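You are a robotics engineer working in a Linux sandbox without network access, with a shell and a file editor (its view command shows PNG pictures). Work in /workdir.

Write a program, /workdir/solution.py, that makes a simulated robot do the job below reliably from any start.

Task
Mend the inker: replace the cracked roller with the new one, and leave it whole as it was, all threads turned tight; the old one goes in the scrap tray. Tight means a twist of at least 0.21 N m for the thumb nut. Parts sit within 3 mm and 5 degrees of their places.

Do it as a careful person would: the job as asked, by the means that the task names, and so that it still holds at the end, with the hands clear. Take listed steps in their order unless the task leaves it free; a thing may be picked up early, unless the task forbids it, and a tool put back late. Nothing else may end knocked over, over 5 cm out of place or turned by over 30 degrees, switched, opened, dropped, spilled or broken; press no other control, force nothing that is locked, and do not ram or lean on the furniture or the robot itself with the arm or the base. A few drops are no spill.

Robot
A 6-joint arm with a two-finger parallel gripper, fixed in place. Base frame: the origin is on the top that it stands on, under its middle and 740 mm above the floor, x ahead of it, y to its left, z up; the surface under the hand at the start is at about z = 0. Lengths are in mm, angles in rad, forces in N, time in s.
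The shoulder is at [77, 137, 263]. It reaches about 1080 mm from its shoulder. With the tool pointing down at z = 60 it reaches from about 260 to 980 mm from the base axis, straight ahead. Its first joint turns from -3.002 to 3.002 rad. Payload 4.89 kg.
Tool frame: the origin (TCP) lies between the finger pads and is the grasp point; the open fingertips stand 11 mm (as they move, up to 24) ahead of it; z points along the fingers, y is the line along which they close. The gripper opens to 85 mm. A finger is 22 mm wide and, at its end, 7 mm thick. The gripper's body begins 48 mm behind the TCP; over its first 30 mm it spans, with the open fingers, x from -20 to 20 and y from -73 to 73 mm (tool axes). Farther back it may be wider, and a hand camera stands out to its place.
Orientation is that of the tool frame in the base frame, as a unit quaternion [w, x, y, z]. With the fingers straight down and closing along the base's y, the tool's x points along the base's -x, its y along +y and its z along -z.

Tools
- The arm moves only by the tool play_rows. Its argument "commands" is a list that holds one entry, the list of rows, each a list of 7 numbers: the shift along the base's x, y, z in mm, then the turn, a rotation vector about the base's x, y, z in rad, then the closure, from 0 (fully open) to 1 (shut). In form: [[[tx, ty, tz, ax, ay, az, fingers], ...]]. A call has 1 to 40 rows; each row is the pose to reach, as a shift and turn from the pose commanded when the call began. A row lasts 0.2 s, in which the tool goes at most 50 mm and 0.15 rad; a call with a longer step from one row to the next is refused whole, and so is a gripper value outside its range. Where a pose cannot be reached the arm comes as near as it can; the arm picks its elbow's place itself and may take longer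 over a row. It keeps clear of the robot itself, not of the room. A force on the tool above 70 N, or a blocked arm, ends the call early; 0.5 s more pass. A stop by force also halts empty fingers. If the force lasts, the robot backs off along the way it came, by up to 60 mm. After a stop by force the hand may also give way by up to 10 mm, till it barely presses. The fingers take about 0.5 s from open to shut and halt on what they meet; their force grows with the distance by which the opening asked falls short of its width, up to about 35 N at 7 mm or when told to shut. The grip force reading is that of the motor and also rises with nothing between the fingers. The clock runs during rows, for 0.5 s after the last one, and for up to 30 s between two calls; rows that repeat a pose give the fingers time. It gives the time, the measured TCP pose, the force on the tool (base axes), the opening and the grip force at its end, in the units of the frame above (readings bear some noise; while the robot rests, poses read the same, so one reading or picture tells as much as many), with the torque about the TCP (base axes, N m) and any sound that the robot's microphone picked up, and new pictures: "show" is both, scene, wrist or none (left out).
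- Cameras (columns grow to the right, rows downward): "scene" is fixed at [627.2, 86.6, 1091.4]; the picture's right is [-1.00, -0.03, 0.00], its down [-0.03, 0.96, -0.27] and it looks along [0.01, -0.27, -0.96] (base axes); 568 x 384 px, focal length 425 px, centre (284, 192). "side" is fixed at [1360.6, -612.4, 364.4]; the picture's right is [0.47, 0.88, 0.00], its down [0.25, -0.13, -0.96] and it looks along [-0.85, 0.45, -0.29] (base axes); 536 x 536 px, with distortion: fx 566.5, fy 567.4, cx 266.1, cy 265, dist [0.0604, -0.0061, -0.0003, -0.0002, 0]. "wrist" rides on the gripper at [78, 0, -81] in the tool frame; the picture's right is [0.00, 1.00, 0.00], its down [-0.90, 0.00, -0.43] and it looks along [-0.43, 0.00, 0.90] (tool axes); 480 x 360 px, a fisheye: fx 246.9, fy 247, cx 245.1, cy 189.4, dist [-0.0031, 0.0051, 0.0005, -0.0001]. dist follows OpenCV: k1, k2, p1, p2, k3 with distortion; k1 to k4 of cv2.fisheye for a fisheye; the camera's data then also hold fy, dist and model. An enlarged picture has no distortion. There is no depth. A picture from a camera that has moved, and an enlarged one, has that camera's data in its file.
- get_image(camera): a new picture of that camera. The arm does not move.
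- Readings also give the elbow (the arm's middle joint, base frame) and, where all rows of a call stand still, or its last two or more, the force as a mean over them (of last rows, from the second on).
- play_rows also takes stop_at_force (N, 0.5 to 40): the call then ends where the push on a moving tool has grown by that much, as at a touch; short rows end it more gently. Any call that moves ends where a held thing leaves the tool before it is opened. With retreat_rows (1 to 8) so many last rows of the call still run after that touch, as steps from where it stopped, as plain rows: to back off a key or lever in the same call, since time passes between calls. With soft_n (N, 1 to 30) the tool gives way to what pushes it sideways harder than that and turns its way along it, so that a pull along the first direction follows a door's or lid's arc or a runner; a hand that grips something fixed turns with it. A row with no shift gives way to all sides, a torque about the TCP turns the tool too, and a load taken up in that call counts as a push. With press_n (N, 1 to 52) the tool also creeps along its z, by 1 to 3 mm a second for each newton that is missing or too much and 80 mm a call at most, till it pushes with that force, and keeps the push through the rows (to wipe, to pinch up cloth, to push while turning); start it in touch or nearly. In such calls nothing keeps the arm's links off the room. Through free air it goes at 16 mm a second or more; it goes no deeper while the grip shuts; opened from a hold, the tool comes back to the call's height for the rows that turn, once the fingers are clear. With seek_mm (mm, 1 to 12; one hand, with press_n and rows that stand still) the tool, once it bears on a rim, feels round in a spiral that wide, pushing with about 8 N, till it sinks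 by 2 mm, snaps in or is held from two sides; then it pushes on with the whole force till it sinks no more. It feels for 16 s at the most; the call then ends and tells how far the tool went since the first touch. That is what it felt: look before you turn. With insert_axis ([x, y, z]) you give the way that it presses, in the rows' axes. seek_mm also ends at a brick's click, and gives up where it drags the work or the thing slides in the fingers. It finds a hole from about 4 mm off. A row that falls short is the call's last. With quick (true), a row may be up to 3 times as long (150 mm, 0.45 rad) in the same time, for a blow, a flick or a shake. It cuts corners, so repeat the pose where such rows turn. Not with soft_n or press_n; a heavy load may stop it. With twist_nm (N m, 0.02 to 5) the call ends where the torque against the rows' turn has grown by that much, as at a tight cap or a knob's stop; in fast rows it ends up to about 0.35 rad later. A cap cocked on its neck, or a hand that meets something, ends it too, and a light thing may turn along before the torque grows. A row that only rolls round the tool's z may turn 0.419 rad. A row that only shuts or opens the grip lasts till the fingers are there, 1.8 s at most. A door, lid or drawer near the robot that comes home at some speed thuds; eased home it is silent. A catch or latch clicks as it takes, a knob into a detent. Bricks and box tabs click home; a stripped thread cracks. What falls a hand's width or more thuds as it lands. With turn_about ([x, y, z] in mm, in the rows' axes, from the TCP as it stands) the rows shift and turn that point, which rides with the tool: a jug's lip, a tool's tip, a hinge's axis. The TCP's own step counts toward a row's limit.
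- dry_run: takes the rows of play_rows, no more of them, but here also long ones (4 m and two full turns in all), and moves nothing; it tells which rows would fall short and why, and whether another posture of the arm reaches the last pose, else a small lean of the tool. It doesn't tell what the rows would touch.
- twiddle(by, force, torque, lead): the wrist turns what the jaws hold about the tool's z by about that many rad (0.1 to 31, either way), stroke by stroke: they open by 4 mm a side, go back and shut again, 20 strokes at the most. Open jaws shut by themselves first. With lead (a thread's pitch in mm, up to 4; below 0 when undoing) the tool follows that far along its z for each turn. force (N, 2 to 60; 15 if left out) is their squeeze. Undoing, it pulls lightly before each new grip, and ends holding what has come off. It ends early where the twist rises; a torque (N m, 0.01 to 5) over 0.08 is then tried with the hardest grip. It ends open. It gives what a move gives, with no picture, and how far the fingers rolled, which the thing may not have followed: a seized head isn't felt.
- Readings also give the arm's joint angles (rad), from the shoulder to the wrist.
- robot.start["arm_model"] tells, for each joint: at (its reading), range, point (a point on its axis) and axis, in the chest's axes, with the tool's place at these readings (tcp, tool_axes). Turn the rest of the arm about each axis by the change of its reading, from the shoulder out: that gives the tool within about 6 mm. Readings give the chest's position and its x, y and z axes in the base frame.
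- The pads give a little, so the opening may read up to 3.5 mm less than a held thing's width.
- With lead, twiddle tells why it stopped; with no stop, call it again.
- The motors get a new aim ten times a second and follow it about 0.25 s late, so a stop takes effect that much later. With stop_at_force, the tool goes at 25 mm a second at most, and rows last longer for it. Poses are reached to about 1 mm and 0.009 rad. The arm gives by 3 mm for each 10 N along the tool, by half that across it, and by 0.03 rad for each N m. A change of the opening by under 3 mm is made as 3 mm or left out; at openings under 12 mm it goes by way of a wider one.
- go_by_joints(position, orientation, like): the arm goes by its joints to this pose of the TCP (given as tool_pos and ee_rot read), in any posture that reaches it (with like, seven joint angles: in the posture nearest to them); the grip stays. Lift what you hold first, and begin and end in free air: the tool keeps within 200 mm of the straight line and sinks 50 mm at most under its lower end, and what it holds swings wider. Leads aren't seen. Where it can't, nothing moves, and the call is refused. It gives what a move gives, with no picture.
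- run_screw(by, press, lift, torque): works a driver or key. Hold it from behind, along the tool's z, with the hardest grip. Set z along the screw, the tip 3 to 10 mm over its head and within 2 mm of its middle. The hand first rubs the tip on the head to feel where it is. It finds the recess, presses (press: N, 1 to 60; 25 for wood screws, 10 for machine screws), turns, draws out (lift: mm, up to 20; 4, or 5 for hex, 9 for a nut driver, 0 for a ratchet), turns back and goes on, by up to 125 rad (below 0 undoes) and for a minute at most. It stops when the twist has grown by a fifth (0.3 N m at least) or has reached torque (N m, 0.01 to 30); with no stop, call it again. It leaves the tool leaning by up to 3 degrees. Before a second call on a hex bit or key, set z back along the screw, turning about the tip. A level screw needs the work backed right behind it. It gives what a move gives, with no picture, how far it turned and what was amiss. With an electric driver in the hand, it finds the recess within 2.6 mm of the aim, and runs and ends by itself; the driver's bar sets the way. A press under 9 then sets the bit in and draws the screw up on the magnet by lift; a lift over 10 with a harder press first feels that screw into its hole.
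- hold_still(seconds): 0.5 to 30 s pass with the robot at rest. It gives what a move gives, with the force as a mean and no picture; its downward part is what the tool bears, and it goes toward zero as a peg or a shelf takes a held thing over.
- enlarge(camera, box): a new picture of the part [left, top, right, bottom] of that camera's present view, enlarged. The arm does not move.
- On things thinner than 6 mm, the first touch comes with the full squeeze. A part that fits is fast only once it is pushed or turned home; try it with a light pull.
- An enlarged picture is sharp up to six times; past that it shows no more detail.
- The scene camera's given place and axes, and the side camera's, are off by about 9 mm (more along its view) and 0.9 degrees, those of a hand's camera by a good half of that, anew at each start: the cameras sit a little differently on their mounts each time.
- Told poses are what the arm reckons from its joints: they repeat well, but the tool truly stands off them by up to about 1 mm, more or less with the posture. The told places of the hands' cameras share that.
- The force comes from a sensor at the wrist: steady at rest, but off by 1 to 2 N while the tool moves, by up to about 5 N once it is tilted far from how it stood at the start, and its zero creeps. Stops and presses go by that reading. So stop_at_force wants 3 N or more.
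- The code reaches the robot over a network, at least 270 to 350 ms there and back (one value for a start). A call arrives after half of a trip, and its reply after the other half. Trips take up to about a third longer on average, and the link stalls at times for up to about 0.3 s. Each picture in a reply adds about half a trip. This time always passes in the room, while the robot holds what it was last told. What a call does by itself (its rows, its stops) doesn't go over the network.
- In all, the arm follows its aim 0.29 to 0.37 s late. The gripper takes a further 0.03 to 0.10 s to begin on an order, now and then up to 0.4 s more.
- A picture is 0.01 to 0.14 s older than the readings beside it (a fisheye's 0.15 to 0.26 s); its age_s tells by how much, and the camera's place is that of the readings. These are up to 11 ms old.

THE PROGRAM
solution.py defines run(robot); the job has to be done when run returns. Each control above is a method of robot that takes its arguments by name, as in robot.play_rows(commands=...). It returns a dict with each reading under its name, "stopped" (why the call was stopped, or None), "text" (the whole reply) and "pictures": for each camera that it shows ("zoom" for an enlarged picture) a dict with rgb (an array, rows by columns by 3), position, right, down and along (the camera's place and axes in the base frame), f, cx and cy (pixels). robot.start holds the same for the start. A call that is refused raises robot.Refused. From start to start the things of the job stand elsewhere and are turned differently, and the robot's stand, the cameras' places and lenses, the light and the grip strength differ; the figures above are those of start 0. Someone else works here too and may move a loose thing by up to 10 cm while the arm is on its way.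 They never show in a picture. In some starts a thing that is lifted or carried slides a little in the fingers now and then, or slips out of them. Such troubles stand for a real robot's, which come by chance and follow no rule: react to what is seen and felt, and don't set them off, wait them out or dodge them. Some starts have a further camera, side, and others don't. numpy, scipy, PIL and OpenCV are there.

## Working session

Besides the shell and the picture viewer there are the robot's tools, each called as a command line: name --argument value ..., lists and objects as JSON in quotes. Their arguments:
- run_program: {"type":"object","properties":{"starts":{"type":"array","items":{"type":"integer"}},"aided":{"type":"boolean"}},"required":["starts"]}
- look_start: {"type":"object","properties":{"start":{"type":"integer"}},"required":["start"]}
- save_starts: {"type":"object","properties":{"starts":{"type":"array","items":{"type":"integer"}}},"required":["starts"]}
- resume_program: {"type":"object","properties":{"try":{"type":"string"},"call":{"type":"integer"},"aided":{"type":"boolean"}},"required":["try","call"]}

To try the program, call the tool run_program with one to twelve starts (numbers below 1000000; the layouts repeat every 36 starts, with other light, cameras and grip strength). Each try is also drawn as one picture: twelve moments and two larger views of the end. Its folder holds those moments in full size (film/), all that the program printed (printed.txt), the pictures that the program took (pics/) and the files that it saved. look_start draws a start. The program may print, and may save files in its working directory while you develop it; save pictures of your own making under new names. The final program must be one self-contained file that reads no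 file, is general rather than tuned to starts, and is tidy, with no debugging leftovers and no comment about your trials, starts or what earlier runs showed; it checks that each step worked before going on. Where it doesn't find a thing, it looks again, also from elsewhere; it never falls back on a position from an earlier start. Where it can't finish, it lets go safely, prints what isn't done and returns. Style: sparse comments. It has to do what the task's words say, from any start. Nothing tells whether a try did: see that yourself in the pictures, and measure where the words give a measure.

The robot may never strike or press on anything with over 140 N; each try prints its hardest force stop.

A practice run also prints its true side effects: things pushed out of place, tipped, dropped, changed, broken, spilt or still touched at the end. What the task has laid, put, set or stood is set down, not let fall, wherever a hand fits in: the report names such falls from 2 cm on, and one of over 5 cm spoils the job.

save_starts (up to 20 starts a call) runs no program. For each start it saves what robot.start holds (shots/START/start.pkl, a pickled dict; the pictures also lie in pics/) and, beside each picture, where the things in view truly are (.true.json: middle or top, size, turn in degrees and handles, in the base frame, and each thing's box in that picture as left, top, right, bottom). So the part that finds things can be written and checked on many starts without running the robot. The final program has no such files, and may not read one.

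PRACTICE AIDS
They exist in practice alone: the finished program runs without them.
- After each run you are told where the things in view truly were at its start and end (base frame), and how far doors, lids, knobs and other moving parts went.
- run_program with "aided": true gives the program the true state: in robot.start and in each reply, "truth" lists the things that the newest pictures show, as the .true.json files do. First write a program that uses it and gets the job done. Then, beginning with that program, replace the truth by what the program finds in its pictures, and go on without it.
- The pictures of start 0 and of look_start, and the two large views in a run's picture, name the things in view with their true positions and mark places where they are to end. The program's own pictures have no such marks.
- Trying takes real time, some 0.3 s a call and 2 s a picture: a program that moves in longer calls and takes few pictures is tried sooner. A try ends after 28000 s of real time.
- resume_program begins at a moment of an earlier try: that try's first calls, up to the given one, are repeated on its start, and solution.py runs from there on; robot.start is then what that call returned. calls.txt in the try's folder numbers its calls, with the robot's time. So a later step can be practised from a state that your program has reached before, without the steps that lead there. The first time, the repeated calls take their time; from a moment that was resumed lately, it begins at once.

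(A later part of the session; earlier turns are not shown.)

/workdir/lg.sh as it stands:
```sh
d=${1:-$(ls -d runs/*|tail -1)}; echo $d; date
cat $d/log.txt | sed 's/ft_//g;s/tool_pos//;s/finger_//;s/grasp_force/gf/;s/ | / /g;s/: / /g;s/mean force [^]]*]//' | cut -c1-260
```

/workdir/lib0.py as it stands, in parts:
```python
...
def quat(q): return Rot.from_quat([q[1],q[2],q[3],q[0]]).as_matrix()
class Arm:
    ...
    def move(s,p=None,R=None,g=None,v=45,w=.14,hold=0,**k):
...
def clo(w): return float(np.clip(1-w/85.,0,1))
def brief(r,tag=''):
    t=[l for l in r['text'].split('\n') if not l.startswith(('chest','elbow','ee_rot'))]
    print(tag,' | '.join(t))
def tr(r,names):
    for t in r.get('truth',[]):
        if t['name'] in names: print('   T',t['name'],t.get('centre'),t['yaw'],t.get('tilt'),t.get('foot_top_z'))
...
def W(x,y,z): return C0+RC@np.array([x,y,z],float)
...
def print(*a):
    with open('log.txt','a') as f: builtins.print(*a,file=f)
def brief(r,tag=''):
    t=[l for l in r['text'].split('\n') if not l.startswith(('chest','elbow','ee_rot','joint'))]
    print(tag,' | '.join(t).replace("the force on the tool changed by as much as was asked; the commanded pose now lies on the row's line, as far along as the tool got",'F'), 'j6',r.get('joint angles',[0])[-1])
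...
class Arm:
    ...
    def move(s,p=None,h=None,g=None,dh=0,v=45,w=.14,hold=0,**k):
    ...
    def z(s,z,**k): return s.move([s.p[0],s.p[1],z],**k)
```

```bash
cd /workdir; sh lg.sh | grep -v '417.0'; cat > /tmp/a.py <<'E'
import pickle,numpy as np
exec(open('lib0.py').read().split('class Arm')[0])
S=set()
for s in range(36):
    d=pickle.load(open(f'shots/{s}/start.pkl','rb')); R=quat(d['ee_rot']); w=d['pictures']['wrist']; c=d['pictures']['scene']
    k=(tuple(np.round(R.T@(np.array(w['position'])-d['tool_pos']),-0).astype(int).tolist()),tuple(np.round(R.T@w['along'],2).tolist()),w['f'],w.get('model'),w['rgb'].shape)
    print(s,k[0],k[1][0],k[2:4],c['f'],c.get('model'),np.round(d['joint angles'],1).tolist(),round(R[2,2],2),d['arm_model']['point'][0],[round(x) for x in d['chest position']])
E
python3 /tmp/a.py | sed -n '1,6p;12,15p;24p;28,30p'
```

```text
runs/007_start3
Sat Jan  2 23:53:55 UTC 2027
touch time 261.4  [553.0, -176.9, 122.6] force [0.0, -0.9, 0.8] torque [-0.06, -0.07, 0.0] gap 28.0 gf 42.1 stopped in row 9 F j6 -2.902
   T thumb nut [553.0, -177.0, 101.0] 131.0 0 [95.0, 108.0]
turn time 267.2  [553.0, -176.9, 121.5] force [-1.1, 0.3, 3.4] torque [-0.05, -0.05, 0.05] gap 28.0 gf 41.9 j6 2.902
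pull time 268.7  [553.0, -176.9, 121.5] force [0.2, 0.0, -2.6]  torque [-0.06, -0.01, -0.01] gap 28.0 gf 41.5 j6 2.899
   T thumb nut [553.0, -177.0, 100.0] 159.0 0 [94.0, 107.0]
turn time 282.1  [552.9, -177.2, 118.7] force [0.0, -0.1, -1.8] torque [-0.06, -0.08, 0.0] gap 26.0 gf 41.6 j6 2.897
turn time 295.1  [552.9, -176.9, 120.2] force [-2.7, -2.3, 0.0] torque [-0.04, -0.09, 0.05] gap 28.0 gf 41.0 j6 2.901
turn time 308.1  [552.9, -177.1, 118.6] force [-2.7, -2.4, 0.7] torque [-0.02, -0.13, 0.04] gap 27.2 gf 42.0 j6 2.894
turn time 320.8  [552.7, -177.0, 117.4] force [-2.5, -2.7, 0.3] torque [0.04, -0.11, 0.04] gap 26.0 gf 41.4 j6 2.901
turn time 333.9  [552.8, -176.9, 116.7] force [-3.4, -2.4, 0.4] torque [-0.09, -0.19, 0.06] gap 27.6 gf 41.9 j6 2.899
0 (79, 0, -82) -0.43 (246.9, 'fisheye') 425.0 None [-0.1, -0.1, 0.0, 1.9, 1.8, 1.6, -0.1] -1.0 [60.0, 0.0, 0.0] [0, 0, 263]
1 (78, 0, -82) -0.43 (246.9, 'fisheye') 455.9 None [-1.1, -0.1, 0.0, 1.9, 1.8, 1.6, -1.1] -1.0 [60.0, 0.0, 0.0] [0, 0, 263]
2 (78, 0, -82) -0.43 (246.9, 'fisheye') 487.0 None [-1.2, 0.1, 0.0, 1.8, 1.8, 1.6, -1.2] -1.0 [60.0, 0.0, 0.0] [0, 0, 263]
3 (78, 0, -82) -0.43 (246.9, 'fisheye') 472.6 None [-1.2, -0.2, 0.0, 2.0, 1.7, 1.6, -1.2] -1.0 [60.0, 0.0, 0.0] [0, 0, 263]
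4 (78, 0, -82) -0.43 (246.9, 'fisheye') 525.1 None [-0.3, -0.3, 0.0, 2.1, 1.8, 1.6, -0.3] -1.0 [60.0, 0.0, 0.0] [0, 0, 263]
5 (78, 0, -82) -0.43 (246.9, 'fisheye') 527.5 None [-0.3, 0.1, 0.0, 1.9, 2.0, 1.6, -0.3] -1.0 [60.0, 0.0, 0.0] [0, 0, 263]
11 (78, 0, -82) -0.43 (246.9, 'fisheye') 483.5 None [-0.9, 0.1, 0.0, 1.9, 2.0, 1.6, -0.9] -1.0 [60.0, 0.0, 0.0] [0, 0, 263]
12 (78, 0, -82) -0.43 (246.9, 'fisheye') 353.3 None [-1.4, -0.1, 0.0, 1.9, 1.8, 1.6, -1.4] -1.0 [60.0, 0.0, 0.0] [0, 0, 263]
13 (78, 0, -82) -0.43 (246.9, 'fisheye') 527.5 None [-0.4, 0.1, 0.0, 1.8, 1.9, 1.6, -0.4] -1.0 [60.0, 0.0, 0.0] [0, 0, 263]
14 (78, 0, -82) -0.43 (246.9, 'fisheye') 506.2 None [-0.7, -0.3, 0.0, 2.0, 1.7, 1.6, -0.7] -1.0 [60.0, 0.0, 0.0] [0, 0, 263]
23 (78, 0, -82) -0.43 (246.9, 'fisheye') 336.3 None [-2.0, 0.7, 0.0, 0.9, 1.6, 1.6, -2.0] -1.0 [60.0, 0.0, 0.0] [0, 0, 263]
27 (78, 0, -82) -0.43 (246.9, 'fisheye') 387.9 None [0.7, -0.0, 0.0, 1.9, 1.9, 1.6, 0.7] -1.0 [60.0, 0.0, 0.0] [0, 0, 263]
28 (78, 0, -82) -0.43 (246.9, 'fisheye') 527.5 None [-0.5, 0.0, 0.0, 1.9, 1.9, 1.6, -0.5] -1.0 [60.0, 0.0, 0.0] [0, 0, 263]
29 (78, 0, -82) -0.43 (246.9, 'fisheye') 381.1 None [-1.3, 0.2, 0.0, 1.8, 1.9, 1.6, -1.3] -1.0 [60.0, 0.0, 0.0] [0, 0, 263]
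```

```bash
cd /workdir; tail -2 runs/007_start3/calls.txt
cat lib0.py > solution.py; cat >> solution.py <<'E'
def run(robot):
    a=Arm(robot,1)
    T=lambda: tr(robot.get_image(camera='wrist'),['thumb nut'])
    p=W(66,-96,130)
    for i in range(6,9):
        r=a.move(dh=-5.8,w=.15,twist_nm=.1); brief(r,'turn')
        if r['stopped']: break
        a.move(g=clo(36)); a.move([p[0],p[1],120.5-.92*i],dh=0)
        a.move(dh=5.8,w=.41); a.move(g=1)
    T()
    brief(robot.hold_still(seconds=1),'hold')
    for i in range(10):
        r=a.move(dh=-.04,hold=1); brief(r,'step')
    T()
    a.move(g=clo(36)); brief(robot.hold_still(seconds=1),'open')
    a.move(dh=1,w=.41);a.move(g=1)
    for i in range(8):
        r=a.move(dh=-.15,hold=1); brief(r,'step'); T()
E
```

```text
65 340.4 s play_rows
66 341.7 s play_rows
```

resume_program --try "runs/007_start3" --call 66 --aided true

```text
start 3: the program ran to its end; ended at 388 s after 35 calls; force stops 0; side effects: inker nut is still touched; picture: runs/008_start3/film.png
truly, at the start (base frame, mm): damper roller middle [418.0, -176.0, 42.0], turned 135.0 degrees; new roller middle [289.0, 139.0, 25.0], turned 49.0 degrees; copper rider middle [438.0, -156.0, 60.0], turned 135.0 degrees; keeper bar middle [506.0, -223.0, 78.0], turned 135.0 degrees; keeper bar middle [371.0, -88.0, 78.0], turned 135.0 degrees; finger guard middle [485.0, -109.0, 86.0], turned 135.0 degrees; thumb nut middle [553.0, -177.0, 95.0], turned 135.0 degrees; thumb nut middle [417.0, -41.0, 95.0], turned 135.0 degrees; cracked roller middle [459.0, -135.0, 42.0], turned 135.0 degrees; scrap tray inside top [622.0, -410.0, 4.0], turned 135.0 degrees; inker leaflet middle [307.0, -438.0, 133.0], turned 145.0 degrees
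truly, at the end (base frame, mm): damper roller middle [418.0, -176.0, 42.0], turned 135.0 degrees; new roller middle [289.0, 139.0, 25.0], turned 49.0 degrees; copper rider middle [438.0, -156.0, 60.0], turned 135.0 degrees; keeper bar middle [506.0, -223.0, 78.0], turned 135.0 degrees; keeper bar middle [371.0, -88.0, 78.0], turned 135.0 degrees; finger guard middle [485.0, -109.0, 86.0], turned 135.0 degrees; thumb nut middle [553.0, -177.0, 95.0], turned 98.0 degrees; thumb nut middle [417.0, -41.0, 95.0], turned 135.0 degrees; cracked roller middle [459.0, -135.0, 42.0], turned 135.0 degrees; scrap tray inside top [622.0, -410.0, 4.0], turned 135.0 degrees; scrap tray middle [622.0, -410.0, 15.0], turned 135.0 degrees; inker leaflet middle [307.0, -438.0, 133.0], turned 145.0 degrees
```

```bash
cd /workdir; sh lg.sh | grep -v '417.0' | sed 's/\[55.*force/ /'
```

```text
runs/008_start3
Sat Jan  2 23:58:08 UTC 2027
turn time 348.3    [-0.6, 0.2, 1.0] torque [-0.03, -0.01, 0.03] gap 26.7 gf 42.1 stopped in row 22 the torque grew by the amount asked; the commanded pose is now the measured one j6 0.073
   T thumb nut [553.0, -177.0, 95.0] 125.0 0 [89.0, 102.0]
hold time 350.7    [-1.1, -0.1, 1.6]  torque [-0.07, 0.14, 0.14] gap 26.7 gf 41.4 j6 0.07
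step time 352.1    [0.4, 0.7, 0.5] torque [-0.25, 0.17, 0.28] gap 26.7 gf 41.9 j6 0.11
step time 353.5    [-1.4, 0.7, 2.1] torque [-0.09, 0.03, 0.16] gap 26.7 gf 41.4 j6 0.148
step time 354.8    [0.7, 0.3, 0.5] torque [-0.23, 0.03, 0.37] gap 26.7 gf 42.2 j6 0.188
step time 356.2    [-0.7, -0.2, 1.1] torque [-0.1, 0.18, 0.38] gap 26.7 gf 41.3 j6 0.227
step time 357.5    [-0.1, -0.1, 0.3] torque [-0.15, 0.11, 0.41] gap 26.7 gf 42.1 j6 0.265
step time 358.9    [-1.6, 1.1, 2.2] torque [-0.03, 0.01, 0.29] gap 26.7 gf 41.6 j6 0.302
step time 360.3    [0.1, 0.5, 0.2] torque [-0.16, -0.25, 0.5] gap 26.7 gf 42.0 j6 0.346
step time 361.6    [-1.0, -0.3, 1.2] torque [-0.02, 0.14, 0.43] gap 26.7 gf 41.5 j6 0.38
step time 362.9    [0.1, -0.2, 0.4] torque [-0.13, -0.11, 0.57] gap 26.7 gf 41.9 j6 0.424
step time 364.3    [-0.4, -0.1, 0.8] torque [-0.07, -0.02, 0.58] gap 26.7 gf 41.6 j6 0.463
   T thumb nut [553.0, -177.0, 95.0] 104.0 0 [89.0, 102.0]
open time 368.1    [-0.4, 0.3, 0.5]  torque [-0.04, -0.08, 0.02] gap 36.0 gf 0.0 j6 0.478
step time 372.6    [-0.5, 0.4, 0.4] torque [-0.05, -0.14, 0.63] gap 26.5 gf 41.8 j6 -0.393
   T thumb nut [553.0, -177.0, 95.0] 103.0 0 [89.0, 102.0]
step time 374.8    [-0.8, -0.6, 0.7] torque [-0.16, 0.07, 0.45] gap 27.2 gf 41.7 j6 -0.236
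   T thumb nut [553.0, -177.0, 95.0] 100.0 0 [89.0, 102.0]
step time 376.9    [-0.8, 0.1, 0.5] torque [-0.08, -0.08, 0.43] gap 28.0 gf 42.1 j6 -0.084
   T thumb nut [553.0, -177.0, 95.0] 100.0 0 [89.0, 102.0]
step time 379.0    [-0.7, 0.4, 0.9] torque [-0.27, 0.06, 0.15] gap 28.0 gf 41.5 j6 0.072
   T thumb nut [553.0, -177.0, 95.0] 100.0 0 [89.0, 102.0]
step time 381.1    [-1.3, 0.4, 0.8] torque [-0.24, -0.04, 0.01] gap 27.2 gf 41.8 j6 0.227
   T thumb nut [553.0, -177.0, 95.0] 100.0 0 [89.0, 102.0]
step time 383.1    [-0.5, -0.2, 1.0] torque [0.04, -0.07, 0.02] gap 26.0 gf 41.9 j6 0.37
   T thumb nut [553.0, -177.0, 95.0] 100.0 0 [89.0, 102.0]
step time 385.3    [-1.1, 0.1, 1.2] torque [-0.1, 0.08, 0.52] gap 26.7 gf 41.2 j6 0.506
   T thumb nut [553.0, -177.0, 95.0] 99.0 0 [89.0, 102.0]
step time 387.5    [0.1, -0.3, 1.6] torque [-0.02, 0.27, 0.37] gap 27.6 gf 41.9 j6 0.661
   T thumb nut [553.0, -177.0, 95.0] 98.0 0 [89.0, 102.0]
```

```bash
mkdir -p /workdir/src; cd /workdir; cat > src/a_geom.py <<'E'
"""Replaces the inker's cracked roller: strip it, swap the roller, rebuild it, tighten the nuts."""
import cv2
import numpy as np
from scipy import ndimage
from scipy.spatial.transform import Rotation

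PI = np.pi
UP = np.array([0.0, 0.0, 1.0])
EYE3 = np.eye(3)


# ---------------------------------------------------------------- geometry

def wrap(a, period=2 * PI):
    return (a + period / 2) % period - period / 2


def unit(v):
    return v / (np.linalg.norm(v, axis=-1, keepdims=True) + 1e-12)


def frame(p=(0, 0, 0), turn=(0, 0, 0)):
    T = np.eye(4)
    T[:3, :3] = Rotation.from_rotvec(turn).as_matrix()
    T[:3, 3] = p
    return T


def frames(p, turn):
    T = np.tile(np.eye(4), (len(p), 1, 1))
    T[:, :3, :3] = Rotation.from_rotvec(turn).as_matrix()
    T[:, :3, 3] = p
    return T


def flat(x, y, z, yaw=0.0):
    return frame((x, y, z), (0, 0, yaw))


def shifted(T, d):
    return frame(d) @ T


def inv(T):
    return np.linalg.inv(T)


def apply(T, P):
    return np.asarray(P, float) @ T[:3, :3].T + T[:3, 3]


def yaw_of(T):
    return np.arctan2(T[1, 0], T[0, 0])


def turn_between(A, B):
    """Rotation vector, in base axes, that takes frame A to frame B."""
    return Rotation.from_matrix(B[:3, :3] @ A[:3, :3].T).as_rotvec()


def grid(*axes):
    return np.stack(np.meshgrid(*axes, indexing="ij"), -1).reshape(-1, len(axes)).astype(float)


class Shape:
    """Boxes (middle, half sizes), rods (middle, axis, half length, radius) and bores along z."""

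    def __init__(self, boxes=(), rods=(), bores=()):
        self.boxes = [(np.array(c, float), np.array(h, float)) for c, h in boxes]
        self.rods = [(np.array(c, float), a, h, r) for c, a, h, r in rods]
        self.bores = [(np.array(c, float), h, r) for c, h, r in bores]

    def hides(self, P, eye, grow=-0.25):
        """Which points the shape covers as seen from the eye; both in its own frame."""
        D = eye - P
        D = np.where(abs(D) < 1e-6, 1e-6, D)
        hidden = np.zeros(len(P), bool)
        for c, h in self.boxes:
            a, b = (c - h - grow - P) / D, (c + h + grow - P) / D
            near, far = np.minimum(a, b).max(1), np.maximum(a, b).min(1)
            hidden |= np.maximum(near, 0) < np.minimum(far, 1)
        for c, k, h, r in self.rods:
            a, b = (c[k] - h - grow - P[:, k]) / D[:, k], (c[k] + h + grow - P[:, k]) / D[:, k]
            o, d = np.delete(P - c, k, 1), np.delete(D, k, 1)
            dd, od = (d * d).sum(1), (o * d).sum(1)
            root = np.sqrt(np.maximum(od ** 2 - dd * ((o * o).sum(1) - (r + grow) ** 2), 0))
            near = np.maximum((-od - root) / dd, np.minimum(a, b))
            far = np.minimum((-od + root) / dd, np.maximum(a, b))
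            hidden |= np.maximum(near, 0) < np.minimum(far, 1)
        return hidden

    def outline(self, eye, step=3.0):
        """Points and tangents of the edges that show from the eye."""
        points, tangents = [], []

        def line(c, k, h):
            n = max(4, int(2 * h / step))
            points.append(c + np.outer(np.linspace(1.5 - h, h - 1.5, n), EYE3[k]))
            tangents.append(np.tile(EYE3[k], (n, 1)))

        def circle(c, k, r):
            a = np.linspace(0, 2 * PI, max(16, int(2 * PI * r / step)), endpoint=False)[:, None]
            u, v = EYE3[(k + 1) % 3], EYE3[(k + 2) % 3]
            points.append(c + r * (np.cos(a) * u + np.sin(a) * v))
            tangents.append(np.cos(a) * v - np.sin(a) * u)

        for c, h in self.boxes:
            for k in np.flatnonzero(h > 5):
                i, j = (k + 1) % 3, (k + 2) % 3
                for si, sj in ((1, 1), (1, -1), (-1, 1), (-1, -1)):
                    e = c + si * h[i] * EYE3[i] + sj * h[j] * EYE3[j]
                    if si * (eye[i] - e[i]) > 0 or sj * (eye[j] - e[j]) > 0:
                        line(e, k, h[k])
        for c, k, h, r in self.rods:
            out = (eye - c) * (1 - EYE3[k])
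            cos = r / max(np.linalg.norm(out), 1e-6)
            for s in (1, -1):
                circle(c + s * h * EYE3[k], k, r)
                if cos < 1 and h > 4:
                    side = s * np.sqrt(1 - cos ** 2) * np.cross(EYE3[k], unit(out))
                    line(c + r * (cos * unit(out) + side), k, h)
        own = len(points)
        for c, h, r in self.bores:
            circle(c + np.sign(eye[2] - c[2]) * h * UP, 2, r)
        P, D = np.concatenate(points), np.concatenate(tangents)
        shown = ~self.hides(P, eye, -0.05)
        return P[shown], D[shown]
E
cat > dev.py <<'E'
import json,glob,pickle,sys
import numpy as np, cv2
from PIL import Image
def loadpic(f):
    f=f.replace('.png','')
    d=json.load(open(f+'.json')); d['rgb']=np.array(Image.open(f+'.png').convert('RGB')); return d
def draw(view,items,sc=2,blockers=(),step=2.):
    im=cv2.resize(view.rgb,None,fx=sc,fy=sc,interpolation=cv2.INTER_CUBIC)
    for sh,T in items:
        P,D=visible_outline(sh,T,view,[i for i in items if i[1] is not T]+list(blockers),step)
        uv=view.project(apply(T,P))
        for u,v in (uv+.5)*sc-.5: cv2.circle(im,(int(round(u)),int(round(v))),1 if sc>1.4 else 0,(255,0,255),-1)
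    return im
def tile(ims,cols,out='/tmp/m.png'):
    h=max(i.shape[0] for i in ims);w=max(i.shape[1] for i in ims)
    Wd=np.zeros((h*((len(ims)+cols-1)//cols),w*cols,3),np.uint8)
    for k,i in enumerate(ims):
        if i.ndim==2: i=np.dstack([i]*3)
        Wd[h*(k//cols):h*(k//cols)+i.shape[0],w*(k%cols):w*(k%cols)+i.shape[1]]=i
    Image.fromarray(Wd).save(out)
def truth0(s):
    T={}
    for f in sorted(glob.glob(f'/workdir/shots/{s}/pics/*.true.json')):
        for t in json.load(open(f))['things']: T[t['name']]=t
    return T
def true_inker(s):
    t=truth0(s%36)['copper rider']; th=np.radians(t['yaw']-90); R=flat(0,0,0,th)
    q=np.round(apply(inv(R),t['centre'])/10)*10; q[2]=0
    return R@frame(q)
for _f in sorted(glob.glob('/workdir/src/*.py')): exec(compile(open(_f).read(),_f,'exec'))
E
cat > src/c_view.py <<'E'


# ---------------------------------------------------------------- pictures

def sample(image, uv):
    """Bilinear values of an image at pixel positions of any shape."""
    n = uv.size // 2
    m = np.zeros((-(-max(n, 1) // 1024) * 1024, 2), np.float32)
    m[:n] = np.clip(uv.reshape(-1, 2), -9, 9999)
    got = cv2.remap(image, m.reshape(-1, 1024, 2), None, cv2.INTER_LINEAR, borderMode=cv2.BORDER_REPLICATE)
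    return got.reshape(len(m), -1)[:n].reshape(uv.shape[:-1] + image.shape[2:])


class View:
    """A picture with its camera. Mount corrects the camera's told pose; hand lists what blocks it."""

    def __init__(self, picture, mount=np.eye(4), hand=()):
        self.rgb = np.ascontiguousarray(picture["rgb"], dtype=np.uint8)
        axes = np.column_stack([picture["right"], picture["down"], picture["along"]])
        self.told = frame(picture["position"], Rotation.from_matrix(axes).as_rotvec())
        self.pose = self.told @ mount
        self.f = np.array([picture["f"], picture.get("fy") or picture["f"]], float)
        self.centre = np.array([picture["cx"], picture["cy"]], float) - 0.5
        self.model, self.dist = picture.get("model"), picture.get("dist")
        self.size = np.array(self.rgb.shape[1::-1])
        self.hand = list(hand)
        lab = cv2.cvtColor(self.rgb.astype(np.float32) / 255, cv2.COLOR_RGB2Lab)
        self.lab = cv2.GaussianBlur(lab, (0, 0), 0.6)

    @property
    def eye(self):
        return self.pose[:3, 3]

    def pixels(self, C):
        """Pixel positions of points given in the camera's frame."""
        if self.model == "fisheye":
            r = np.hypot(C[..., 0], C[..., 1]) + 1e-9
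            t = np.arctan2(r, C[..., 2])
            k, t2 = self.dist, t * t
            xy = C[..., :2] * (t * (1 + t2 * (k[0] + t2 * (k[1] + t2 * (k[2] + t2 * k[3])))) / r)[..., None]
        else:
            xy = C[..., :2] / np.maximum(C[..., 2:], 1.0)
            if self.dist is not None:
                r2 = np.minimum((xy ** 2).sum(-1, keepdims=True), 1.5)
                xy = xy * (1 + r2 * (self.dist[0] + r2 * self.dist[1]))
        return xy * self.f + self.centre

    def project(self, P):
        return self.pixels(apply(inv(self.pose), P))

    def inside(self, uv, margin=2):
        ok = ((uv >= margin) & (uv <= self.size - 1 - margin)).all(-1)
        if self.model == "fisheye":
            ok &= np.linalg.norm((uv - self.centre) / self.f, axis=-1) < 1.04
        return ok

    def hidden(self, P, blockers=()):
        hidden = np.zeros(len(P), bool)
        for shape, T in self.hand + list(blockers):
            back = inv(T)
            hidden |= shape.hides(apply(back, P), apply(back, self.eye))
        return hidden


def visible_outline(shape, T, view, blockers=(), step=3.0):
    P, D = shape.outline(apply(inv(T), view.eye), step)
    world = apply(T, P)
    ok = view.inside(view.project(world)) & ~view.hidden(world, blockers)
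    return P[ok], D[ok]


def edges_near(view, uv, normal, reach):
    """Offsets along the normals, in pixels, of the four strongest edges in reach, and their strengths."""
    s = np.arange(-np.ceil(reach) - 2, np.ceil(reach) + 2.1, 0.5)
    along = normal[:, ::-1] * [1, -1]
    line = uv[:, None] + normal[:, None] * s[:, None]
    profile = sum(sample(view.lab, line + t * along[:, None]) for t in (-1.5, 0, 1.5)) / 3
    g = np.linalg.norm(profile[:, 2:] - profile[:, :-2], axis=-1)
    g = ndimage.gaussian_filter1d(g, 0.8, axis=1)
    a, b, c = g[:, :-2], g[:, 1:-1], g[:, 2:]
    peaks = np.where((b > a) & (b >= c) & (b > 1.0) & (b > 0.2 * b.max(1, keepdims=True)), b, 0)
    offset = s[2:-2] + 0.25 * (a - c) / np.minimum(a - 2 * b + c, -1e-6)
    best = np.argsort(-peaks, axis=1)[:, :4]
    strength = np.take_along_axis(peaks, best, 1)
    return np.where(strength > 0, np.take_along_axis(offset, best, 1), 1e3), strength


def fit_edges(views, layout, sigma, reaches, blockers=()):
    """Fits the numbers x, with prior spread sigma, of layout(x) -> (shapes with poses, camera poses).

    Gives x and the share of the outline that lies on edges of the pictures.
    """
    sigma = np.asarray(sigma, float)
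    x, share = np.zeros(len(sigma)), 0.0
    for reach in reaches:
        items, cameras = layout(x)
        sets = []
        for v, view in enumerate(views):
            view.pose = cameras[v]
            for i, (shape, T) in enumerate(items):
                P, D = visible_outline(shape, T, view, items[:i] + items[i + 1:] + list(blockers))
                if len(P) < 4:
                    continue
                uv = view.project(apply(T, P))
                normal = unit(view.project(apply(T, P + 0.2 * D)) - uv)[:, ::-1] * [1, -1]
                scale = view.f[0] / np.median(np.linalg.norm(apply(T, P) - view.eye, axis=1))
                span = max(2.0, reach * scale)
                sets.append((v, i, P, uv, normal, np.full(len(P), span), *edges_near(view, uv, normal, span)))
        if not sets:
            return x, 0.0
        span, found, strength = (np.concatenate([s[k] for s in sets]) for k in (5, 6, 7))
        merit = np.sqrt(strength / (strength.max(1, keepdims=True) + 2))

        def moved(x):
            items, cameras = layout(x)
            backs = [inv(c) for c in cameras]
            return np.concatenate([((views[v].pixels(apply(backs[v] @ items[i][1], P)) - uv) * normal).sum(1)
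                                   for v, i, P, uv, normal, *_ in sets])

        J = np.column_stack([moved(x + 0.01 * step) / 0.01 for step in np.diag(sigma)])
        d = np.zeros(len(x))
        for width in (0.7, 0.7, 0.5, 0.5, 0.35, 0.35, 0.3):
            miss = found - (J @ d)[:, None]
            weights = merit * np.exp(-0.5 * (miss / (width * span[:, None])) ** 2)
            pick = weights.argmax(1)[:, None]
            miss, w = np.take_along_axis(miss, pick, 1)[:, 0], np.take_along_axis(weights, pick, 1)[:, 0]
            w = w / (0.5 * span) ** 2
            d += np.linalg.solve(J.T @ (J * w[:, None]) + np.eye(len(x)), J.T @ (w * miss) - x / sigma - d)
        x = x + d * sigma
        share = np.mean(abs(miss) < 0.5 * span)
    for view, camera in zip(views, layout(x)[1]):
        view.pose = camera
    return x, share
E
cat > /tmp/t1.py <<'E'
exec(open('/workdir/dev.py').read())
I=true_inker(3)
NUT=Shape(rods=[((0,0,0),2,6.5,13.8)],bores=[((0,0,0),6.5,3.4)])
GUARD=Shape([((0,0,0),(110,11,3))],bores=[((s*96,0,0),3,3.8) for s in(1,-1)])
KEEP=Shape([((0,0,0),(78,8,4.5))],bores=[((s*66,0,0),4.5,4) for s in(1,-1)])
def roller(r): return Shape(rods=[((0,0,0),0,78,r),((0,0,0),0,87,9),((0,0,0),0,109,5)])
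FR=Shape([((0,0,5),(83,112,5))]+[((0,s*96,42),(78,7,32)) for s in(1,-1)])
items=[(NUT,flat(66,96,95.5)),(NUT,flat(66,-96,95.5)),(GUARD,flat(66,0,86,PI/2)),(KEEP,flat(0,96,78.5)),(KEEP,flat(0,-96,78.5)),(roller(15),flat(0,0,60.3,PI/2)),(roller(19),flat(29,0,42,PI/2)),(roller(19),flat(-29,0,42,PI/2)),(FR,np.eye(4))]
P='runs/003_start3/pics/'
V=[View(loadpic(P+n)) for n in ('004_wrist','005_wrist','007_zoom','010_zoom')]
def lay(x):
    T=I@flat(x[6],x[7],0,x[8]); M=frame(x[:3],x[3:6])
    return [(s,T@t) for s,t in items[:6]],[v.told@M for v in V]
import time;t=time.time()
x,sh=fit_edges(V,lay,[4,4,6,.01,.01,.01,1,1,.003],(8,5,3,1.5,1),[(s,I@t) for s,t in items[6:8]]); print(x.round(4),sh,time.time()-t)
T=I@flat(x[6],x[7],0,x[8])
tile([draw(v,[(s,T@t) for s,t in items]) for v in V],2)
E
python3 /tmp/t1.py
```

```text
[-1.5608e+00  2.7951e+00  4.8237e+00 -3.5000e-03  2.6000e-03 -1.0500e-02
  8.6870e-01 -2.2890e-01  1.1400e-02] 0.7321274763135228 0.21003055572509766
```

View /tmp/m.png

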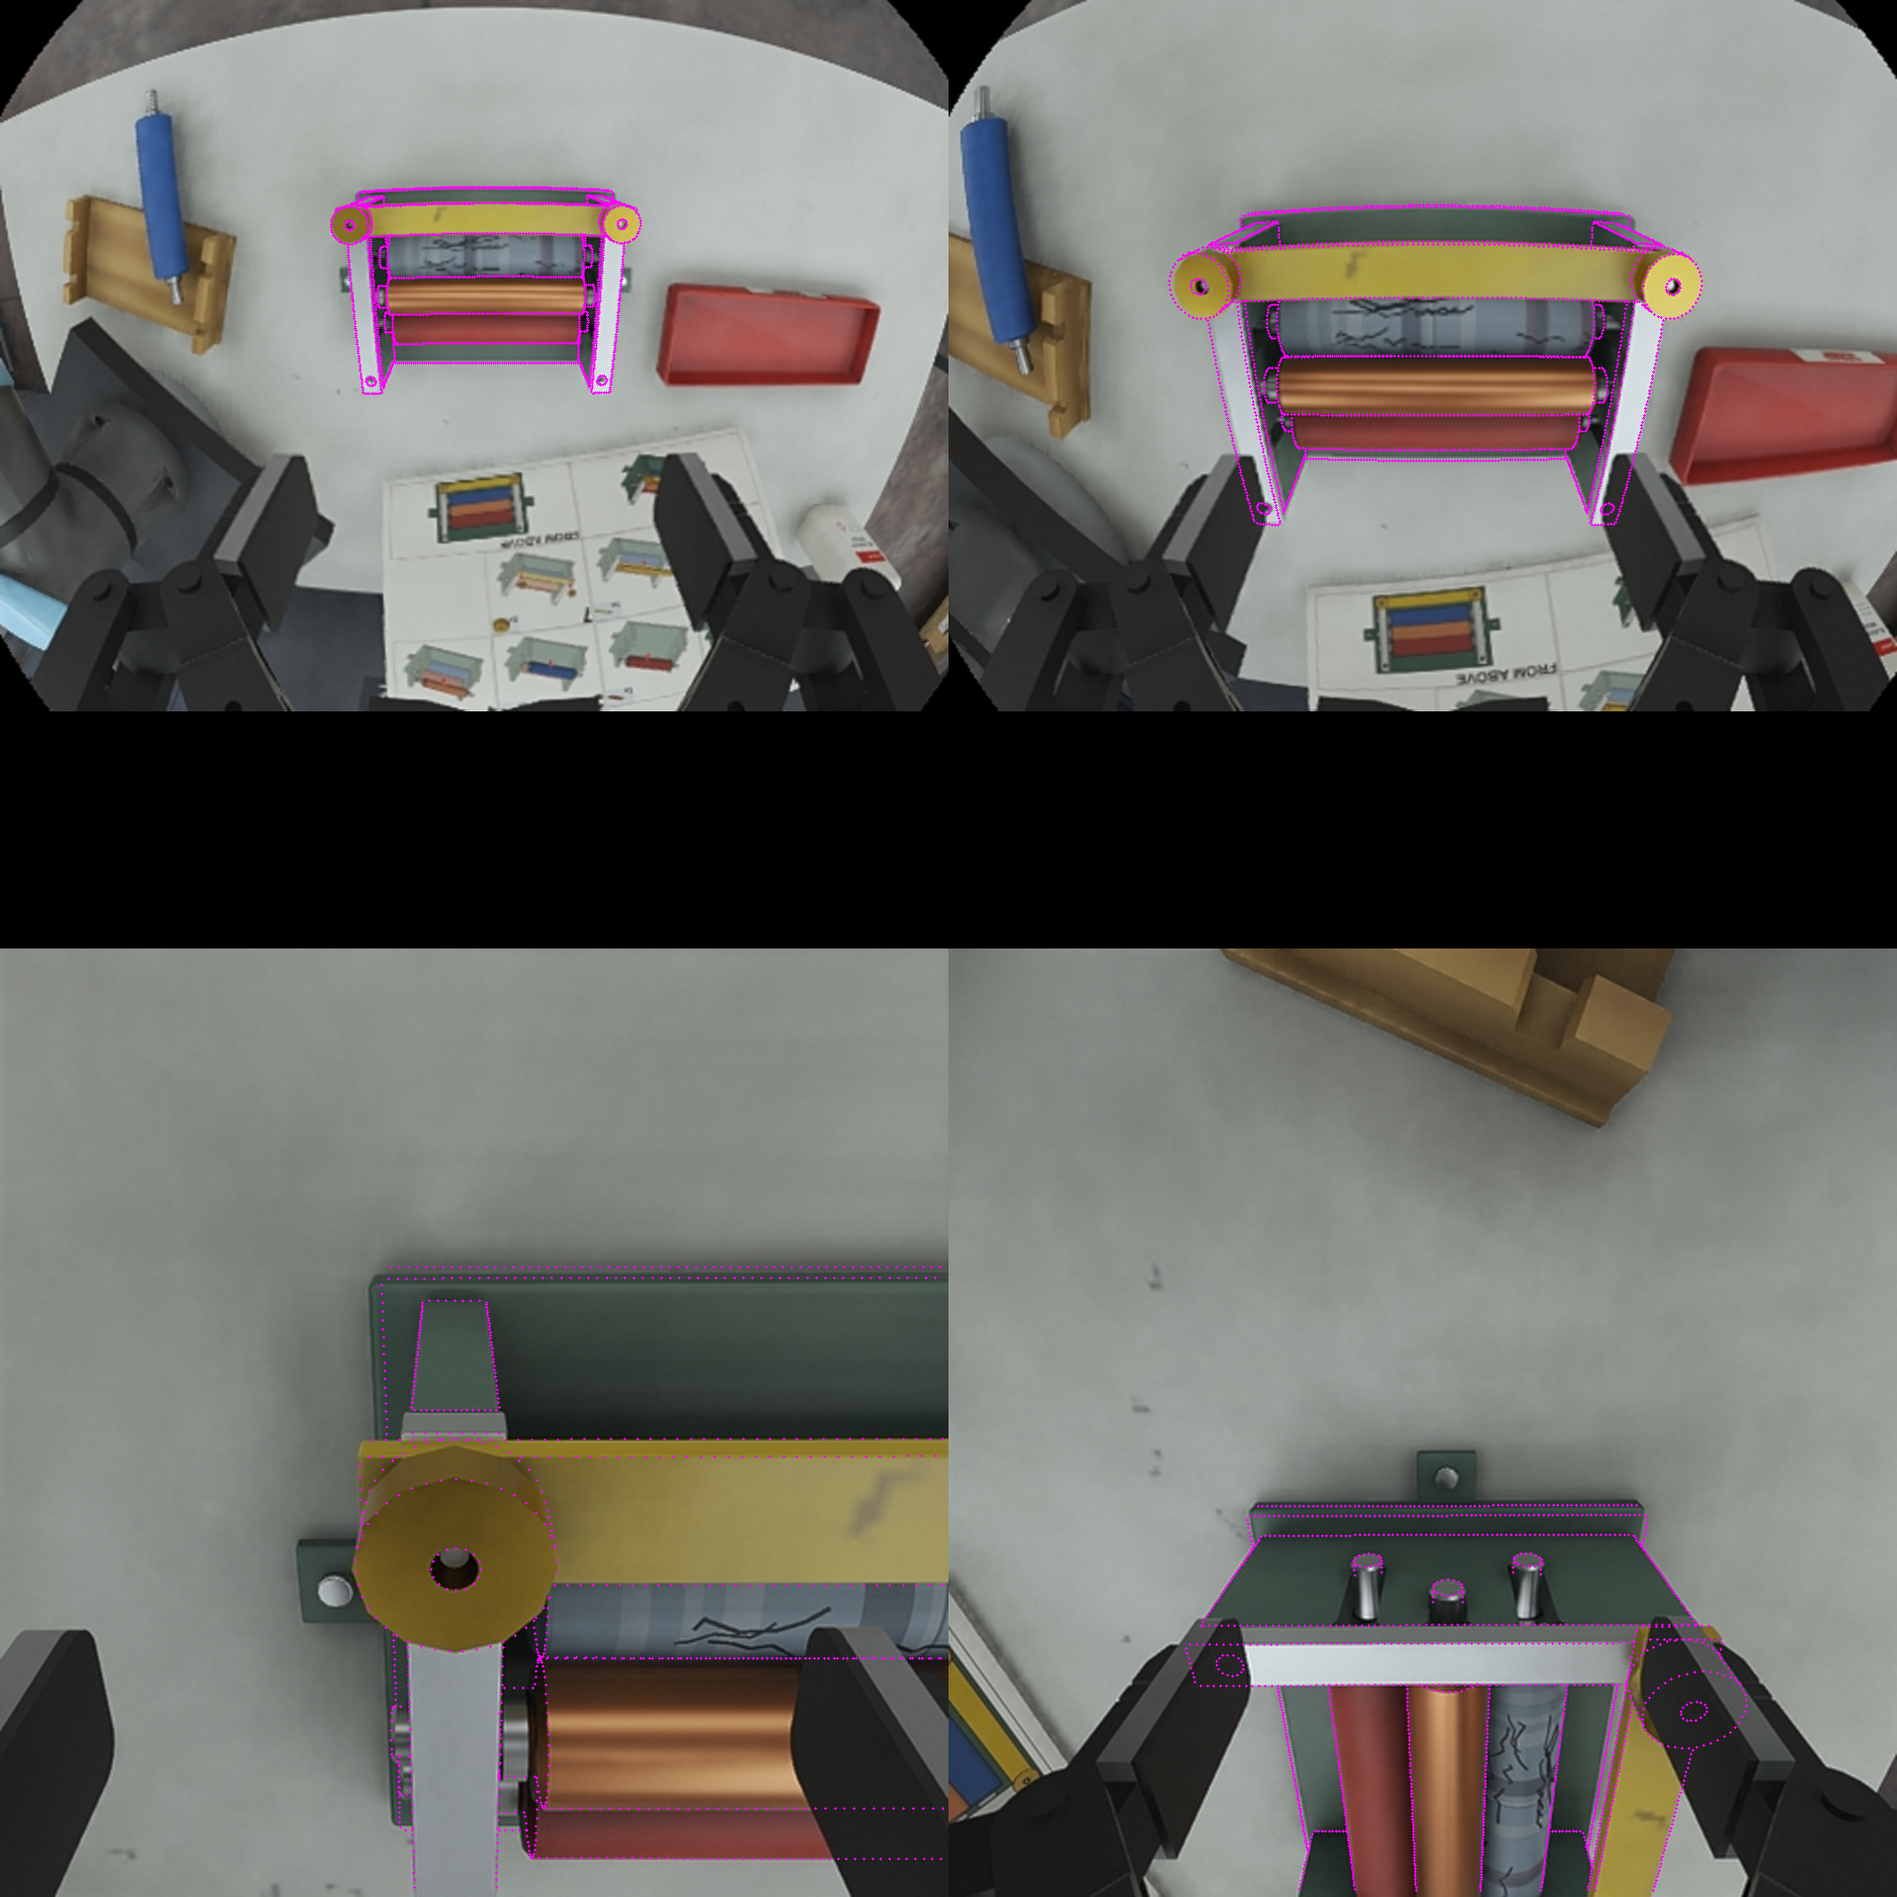

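```bash
cd /workdir; python3 - <<'E'
s=open('src/a_geom.py').read()
s=s.replace("        own = len(points)\n","")
s=s.replace("import cv2\n","from functools import cached_property\n\nimport cv2\n")
s+='''
    @cached_property
    def cloud(self):
        """Points all over the surface, at most 3 mm apart."""
        def ticks(h):
            return np.linspace(-h, h, int(h / 1.5) + 2)

        points = []
        for c, h in self.boxes:
            P = grid(*map(ticks, h))
            points.append(c + P[(abs(P) > h - 1e-6).any(1)])
        for c, k, h, r in self.rods:
            a, s, q = grid(ticks(PI * r) / r, ticks(h), ticks(r / 2) + r / 2).T
            skin = (abs(s) > h - 1e-6) | (q > r - 1e-6)
            points.append(c + np.roll(np.column_stack([s, q * np.cos(a), q * np.sin(a)]), k, 1)[skin])
        return np.concatenate(points)

    def clearance(self, P):
        """The least distance from the boxes to any of the points; below zero inside."""
        return min((abs(P - c) - h).max(1).min() for c, h in self.boxes) if len(P) else 99.0
'''
open('src/a_geom.py','w').write(s)
E
cat > src/b_model.py <<'E'


# ---------------------------------------------------------------- the things
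# Inker frame: origin on the table under the rider, x toward the finger guard, y along the rollers.
# A long part has its length along its own x.

class Kind:
    """A sort of part: its shape and colour, and the half sizes of the body that the fingers take."""

    def __init__(self, form, colour, half, shape, grip_at=0.0):
        self.form, self.colour, self.shape, self.grip_at = form, colour, shape, grip_at
        self.half = np.array(half, float)
        self.width = 2 * self.half[1]
        self.reach = shape.cloud[:, 0].max()


def roller(colour, radius):
    rods = [((0, 0, 0), 0, h, r) for h, r in ((78.5, radius), (87, 9), (109, 4.8))]
    return Kind("rod", colour, (80, radius, radius), Shape(rods=rods))


def bar(colour, half, holes, grip_at):
    bores = [((x, 0, 0), half[2], 3.9) for x in (holes, -holes)]
    return Kind("bar", colour, half, Shape([((0, 0, 0), half)], bores=bores), grip_at)


STUD_X, WALL_Y, STUD_TOP, PITCH = 66.0, 96.0, 96.0, 1.0
NUT = Kind("disc", "yellow", (13.7, 13.7, 6.5),
           Shape(rods=[((0, 0, 0), 2, 6.5, 13.7)], bores=[((0, 0, 0), 6.5, 3.4)]))
GUARD = bar("yellow", (110, 11, 3), WALL_Y, 0.0)
KEEPER = bar("steel", (78, 8, 4.5), STUD_X, -23.0)
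RIDER, DAMPER = roller("copper", 15), roller("red", 19)
CRACKED, NEW = roller("slate", 19), roller("blue", 19)
TRAY = Kind("bar", "red", (135, 50, 15), Shape(
    [((0, 0, -13), (131, 46, 2))] + [((0, y, 0), (135, 2, 15)) for y in (48, -48)]
    + [((x, 0, 0), (2, 50, 15)) for x in (133, -133)]))
CRADLE = Kind("bar", "wood", (108, 60, 4), Shape(
    [((0, 0, 0), (108, 60, 4))] + [((x, 0, 19), (7, 60, 15)) for x in (96, -96)]))
BODY = Shape(
    [((0, 0, 5), (80, 115, 5))] + [((0, s * 127, 2), (12, 12, 2)) for s in (1, -1)]
    + [((x, y, 42), (h, 7, 32)) for y in (WALL_Y, -WALL_Y)
       for x, h in ((56.5, 21.5), (14.5, 8.5), (-14.5, 8.5), (-56.5, 21.5))]
    + [((x, y, 10 + h), (6, 7, h)) for y in (WALL_Y, -WALL_Y) for x, h in ((29, 13.5), (0, 22.5), (-29, 13.5))],
    [((x, y, 74 + h), 2, h, 3) for y in (WALL_Y, -WALL_Y) for x, h in ((STUD_X, 11), (-STUD_X, 4))])
SEATS = {
    "first thumb nut": (NUT, flat(STUD_X, -WALL_Y, 95.5)),
    "second thumb nut": (NUT, flat(STUD_X, WALL_Y, 95.5)),
    "finger guard": (GUARD, flat(STUD_X, 0, 86, PI / 2)),
    "first keeper bar": (KEEPER, flat(0, -WALL_Y, 78.5)),
    "second keeper bar": (KEEPER, flat(0, WALL_Y, 78.5)),
    "copper rider": (RIDER, flat(0, 0, 60.3, PI / 2)),
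    "cracked roller": (CRACKED, flat(29, 0, 42, PI / 2)),
    "damper roller": (DAMPER, flat(-29, 0, 42, PI / 2)),
}
INKER_PAINT = {
    "yellow": grid((59, 73), np.linspace(-104, 104, 9), (89,)),
    "copper": grid((-8, 8), np.linspace(-73, 73, 6), (71,)),
    "red": grid((-40, -32), np.linspace(-70, 70, 5), (58,)),
    "green": grid((-70,), np.linspace(-60, 60, 4), (10,)),
}


def tip_reach(gap):
    """How far the fingertips stand ahead of the TCP at this opening."""
    return float(np.interp(gap, (0, 16, 28, 38, 50, 68, 85), (24.3, 24.5, 24.1, 23.0, 21.2, 17.0, 11.0)))


def hand_shape(gap, with_camera=True):
    tip, boxes = tip_reach(gap), []
    for s in (1, -1):
        for wide, thick, low, high in ((11, 7.5, 0, 19), (12.5, 15, 19, 41), (19, 35, 41, 62)):
            boxes.append(((0, s * (gap + thick) / 2, tip - (low + high) / 2), (wide, thick / 2, (high - low) / 2)))
        inner, outer = 0.3 * gap, 61 + 0.15 * gap
        boxes.append(((0, s * (inner + outer) / 2, tip - 87), (20, (outer - inner) / 2, 25)))
    boxes.append(((0, 0, -110), (33, 40, 44)))
    if with_camera:
        boxes.append(((72, 0, -100), (36, 28, 40)))
    return Shape(boxes)
E
python3 - <<'E'
s=open('/workdir/src/c_view.py').read()
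s=s.replace('''class View:''','''# Hue and its tolerance in degrees, then the saturations between which the colour begins to count.
COLOURS = {"yellow": (49, 9, 0.25, 0.42), "wood": (34, 8, 0.25, 0.4), "copper": (25, 9, 0.25, 0.42),
           "red": (1, 11, 0.22, 0.38), "blue": (220, 13, 0.42, 0.56), "green": (145, 35, 0.07, 0.16),
           "slate": (218, 35, 0.05, 0.13)}


def ramp(x, low, high):
    return np.clip((x - low) / (high - low), 0, 1)


class View:''')
s=s.replace('''    def pixels(self, C):''','''    @cached_property
    def hsv(self):
        """Hue, saturation and value, white-balanced on the picture's bright greys."""
        rgb = cv2.GaussianBlur(self.rgb.astype(np.float32) / 255, (0, 0), 0.7)
        value = rgb.max(2)
        grey = (rgb.min(2) > 0.78 * value) & (value > 0.6 * np.percentile(value, 95))
        if grey.mean() > 0.04:
            white = np.median(rgb[grey], axis=0)
            rgb *= white.mean() / white
        return cv2.cvtColor(rgb, cv2.COLOR_RGB2HSV)

    def likeness(self, colour):
        if colour not in self.maps:
            h, s, v = cv2.split(self.hsv)
            if colour == "steel":
                like = ramp(s, 0.24, 0.14) * ramp(v, 0.15, 0.28)
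            else:
                hue, spread, low, high = COLOURS[colour]
                like = ramp(abs(wrap(h - hue, 360)), 1.6 * spread, 0.8 * spread) * ramp(s, low, high)
                like *= ramp(v, 0.05, 0.12) * (ramp(s, 0.55, 0.42) if colour == "slate" else 1)
            self.maps[colour] = like.astype(np.float32)
        return self.maps[colour]

    def pixels(self, C):''')
s=s.replace("        self.hand = list(hand)\n","        self.hand, self.maps = list(hand), {}\n")
open('/workdir/src/c_view.py','w').write(s)
E
cat > src/d_search.py <<'E'


def anneal(score, poses, spread, rounds=6, keep=12):
    """Improves the best distinct poses by ever smaller random steps; gives (score, pose), best first.

    score(poses, coarseness) rates poses; spread holds the first steps along and about a pose's own axes.
    """
    random = np.random.default_rng(0)
    rated = np.concatenate([score(poses[i:i + 8000], 1.0) for i in range(0, len(poses), 8000)])
    order, best = np.argsort(-rated)[:4000], []
    while len(order) and len(best) < keep:
        T = poses[order[0]]
        best.append(T)
        apart = np.linalg.norm(poses[order, :3, 3] - T[:3, 3], axis=1) > 2 * max(spread[:3])
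        turned = abs(poses[order, :3, 0] @ T[:3, 0]) < np.cos(3 * max(spread[3:]) + 0.01)
        order = order[apart | turned]
    best = np.array(best)
    for size in np.geomspace(1, 0.15, rounds):
        steps = random.normal(size=(120, 6)) * spread * size
        steps[0] = 0
        tried = best[:, None] @ frames(steps[:, :3], steps[:, 3:])
        rated = score(tried.reshape(-1, 4, 4), size).reshape(len(best), -1)
        best = tried[np.arange(len(best)), rated.argmax(1)]
    return sorted(zip(rated.max(1), best), key=lambda pair: -pair[0])


def spot_inker(view):
    """The inker's rough pose from the colours of its parts, and how well they match."""
    def score(poses, _):
        total = 0
        for colour, P in INKER_PAINT.items():
            uv = view.project(P @ poses[:, :3, :3].transpose(0, 2, 1) + poses[:, None, :3, 3])
            like = (sample(view.likeness(colour), uv) * view.inside(uv)).mean(1)
            total = total + like * (0.1 if colour == "green" else 0.3)
        return total

    P = grid(np.arange(-1000, 1000, 7), np.arange(-1000, 1000, 7), (72,))
    uv = view.project(P)
    copper = cv2.dilate(view.likeness("copper"), np.ones((3, 3)))
    P = P[view.inside(uv) & (sample(copper, uv) > 0.5) & (np.hypot(P[:, 0], P[:, 1]) < 1000)]
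    if not len(P):
        return 0.0, None
    i, yaw = grid(np.arange(0, len(P), 1 + len(P) // 4000), np.arange(0, 2 * PI, 0.12)).T
    poses = frames(P[i.astype(int)] * [1, 1, 0], np.outer(yaw, UP))
    return anneal(score, poses, np.array([5, 5, 0, 0, 0, 0.05]))[0]
E
cat > /tmp/t2.py <<'E'
exec(open('/workdir/dev.py').read())
import time
for s in range(36):
    d=pickle.load(open(f'shots/{s}/start.pkl','rb')); I=true_inker(s); o=f'{s}'
    for c in ('scene','wrist','side'):
        t=time.time(); sc,T=spot_inker(View(d['pictures'][c]))
        if T is None: o+=' | none'; continue
        E=inv(I)@T; o+=f' | {sc:.2f} {E[0,3]:.0f} {E[1,3]:.0f} {np.degrees(yaw_of(E)):.0f}'
    print(o)
E
python3 /tmp/t2.py
```

```text
0 | 0.86 3 6 0 | 0.81 -1 8 1 | 0.77 9 -5 1
1 | 0.94 3 3 0 | 0.89 -10 1 -0 | 0.78 5 -2 2
2 | 0.93 -15 10 0 | 0.99 -3 -0 -2 | 0.80 7 -2 1
3 | 0.98 -11 4 1 | 0.98 -8 4 1 | 0.58 22 5 2
4 | 0.95 -19 15 1 | 0.91 2 9 -1 | 0.51 1 -5 2
5 | 0.96 -5 13 0 | 0.90 -7 -8 0 | 0.63 -4 23 3
6 | 0.97 12 20 -0 | 0.92 2 -5 0 | 0.82 -11 -38 1
7 | 0.95 -3 8 0 | 0.95 -8 -2 0 | 0.59 4 -20 1
8 | 0.95 -1 -1 -0 | 0.82 5 -3 -0 | 0.85 -0 -7 -1
9 | 0.96 1 -22 -0 | 0.90 -3 -5 -0 | 0.58 11 -19 -1
10 | 0.95 6 31 -1 | 0.80 -3 0 -0 | 0.77 -5 -15 -1
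11 | 0.99 -16 18 0 | 0.88 1 4 -0 | 0.57 28 20 -1
12 | 0.94 -2 5 1 | 0.40 -5 -28 6 | 0.80 12 -16 0
13 | 0.91 18 22 0 | 0.92 -3 0 -0 | 0.80 8 26 1
14 | 0.97 -6 8 -1 | 0.91 -10 -6 -1 | 0.67 -11 -7 -0
15 | 0.95 4 3 1 | 0.87 -13 -10 0 | 0.78 8 -15 0
16 | 0.93 -2 -11 0 | 0.98 1 4 -1 | 0.83 9 -1 -1
17 | 0.99 -28 -5 0 | 0.96 -2 -1 -1 | 0.83 -15 37 2
18 | 0.93 25 3 -1 | 0.93 -3 -1 -0 | 0.77 2 2 -1
19 | 0.73 -7 12 2 | 0.91 -5 10 -0 | 0.84 5 -2 0
20 | 0.96 -9 -6 -1 | 0.97 -3 -1 0 | 0.82 11 -24 0
21 | 0.98 -3 -4 0 | 0.93 -13 2 -0 | 0.83 6 23 2
22 | 0.97 -9 -29 0 | 0.94 1 0 1 | 0.82 -6 -8 -1
23 | 0.91 -6 -13 1 | 0.61 -16 12 -1 | 0.74 12 -13 -0
24 | 0.91 10 9 -0 | 0.95 -8 8 0 | 0.76 15 14 -1
25 | 0.96 -2 -11 -0 | 0.91 -2 14 -0 | 0.47 16 -13 2
26 | 0.95 3 25 -0 | 0.92 -9 11 -0 | 0.59 4 -1 -0
27 | 0.97 -3 8 0 | 0.31 -4 -65 1 | 0.77 5 -10 0
28 | 0.95 -10 -9 -0 | 0.98 4 -0 -2 | 0.82 -10 13 1
29 | 0.95 -1 6 -1 | 0.93 -14 10 2 | 0.73 20 -13 1
30 | 0.95 -16 5 0 | 0.97 -7 2 -1 | 0.49 16 -3 1
31 | 0.92 -1 -2 -1 | 0.99 -8 -2 -1 | 0.80 11 -22 -0
32 | 0.90 -8 -6 1 | 0.88 -2 2 0 | 0.80 10 1 -0
33 | 0.98 14 -8 -2 | 0.72 6 7 -0 | 0.84 6 23 -1
34 | 0.94 -11 0 0 | 0.91 0 -3 -1 | 0.73 13 -18 0
35 | 0.96 2 -8 -0 | 0.81 -3 2 0 | 0.85 0 -23 -1
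```

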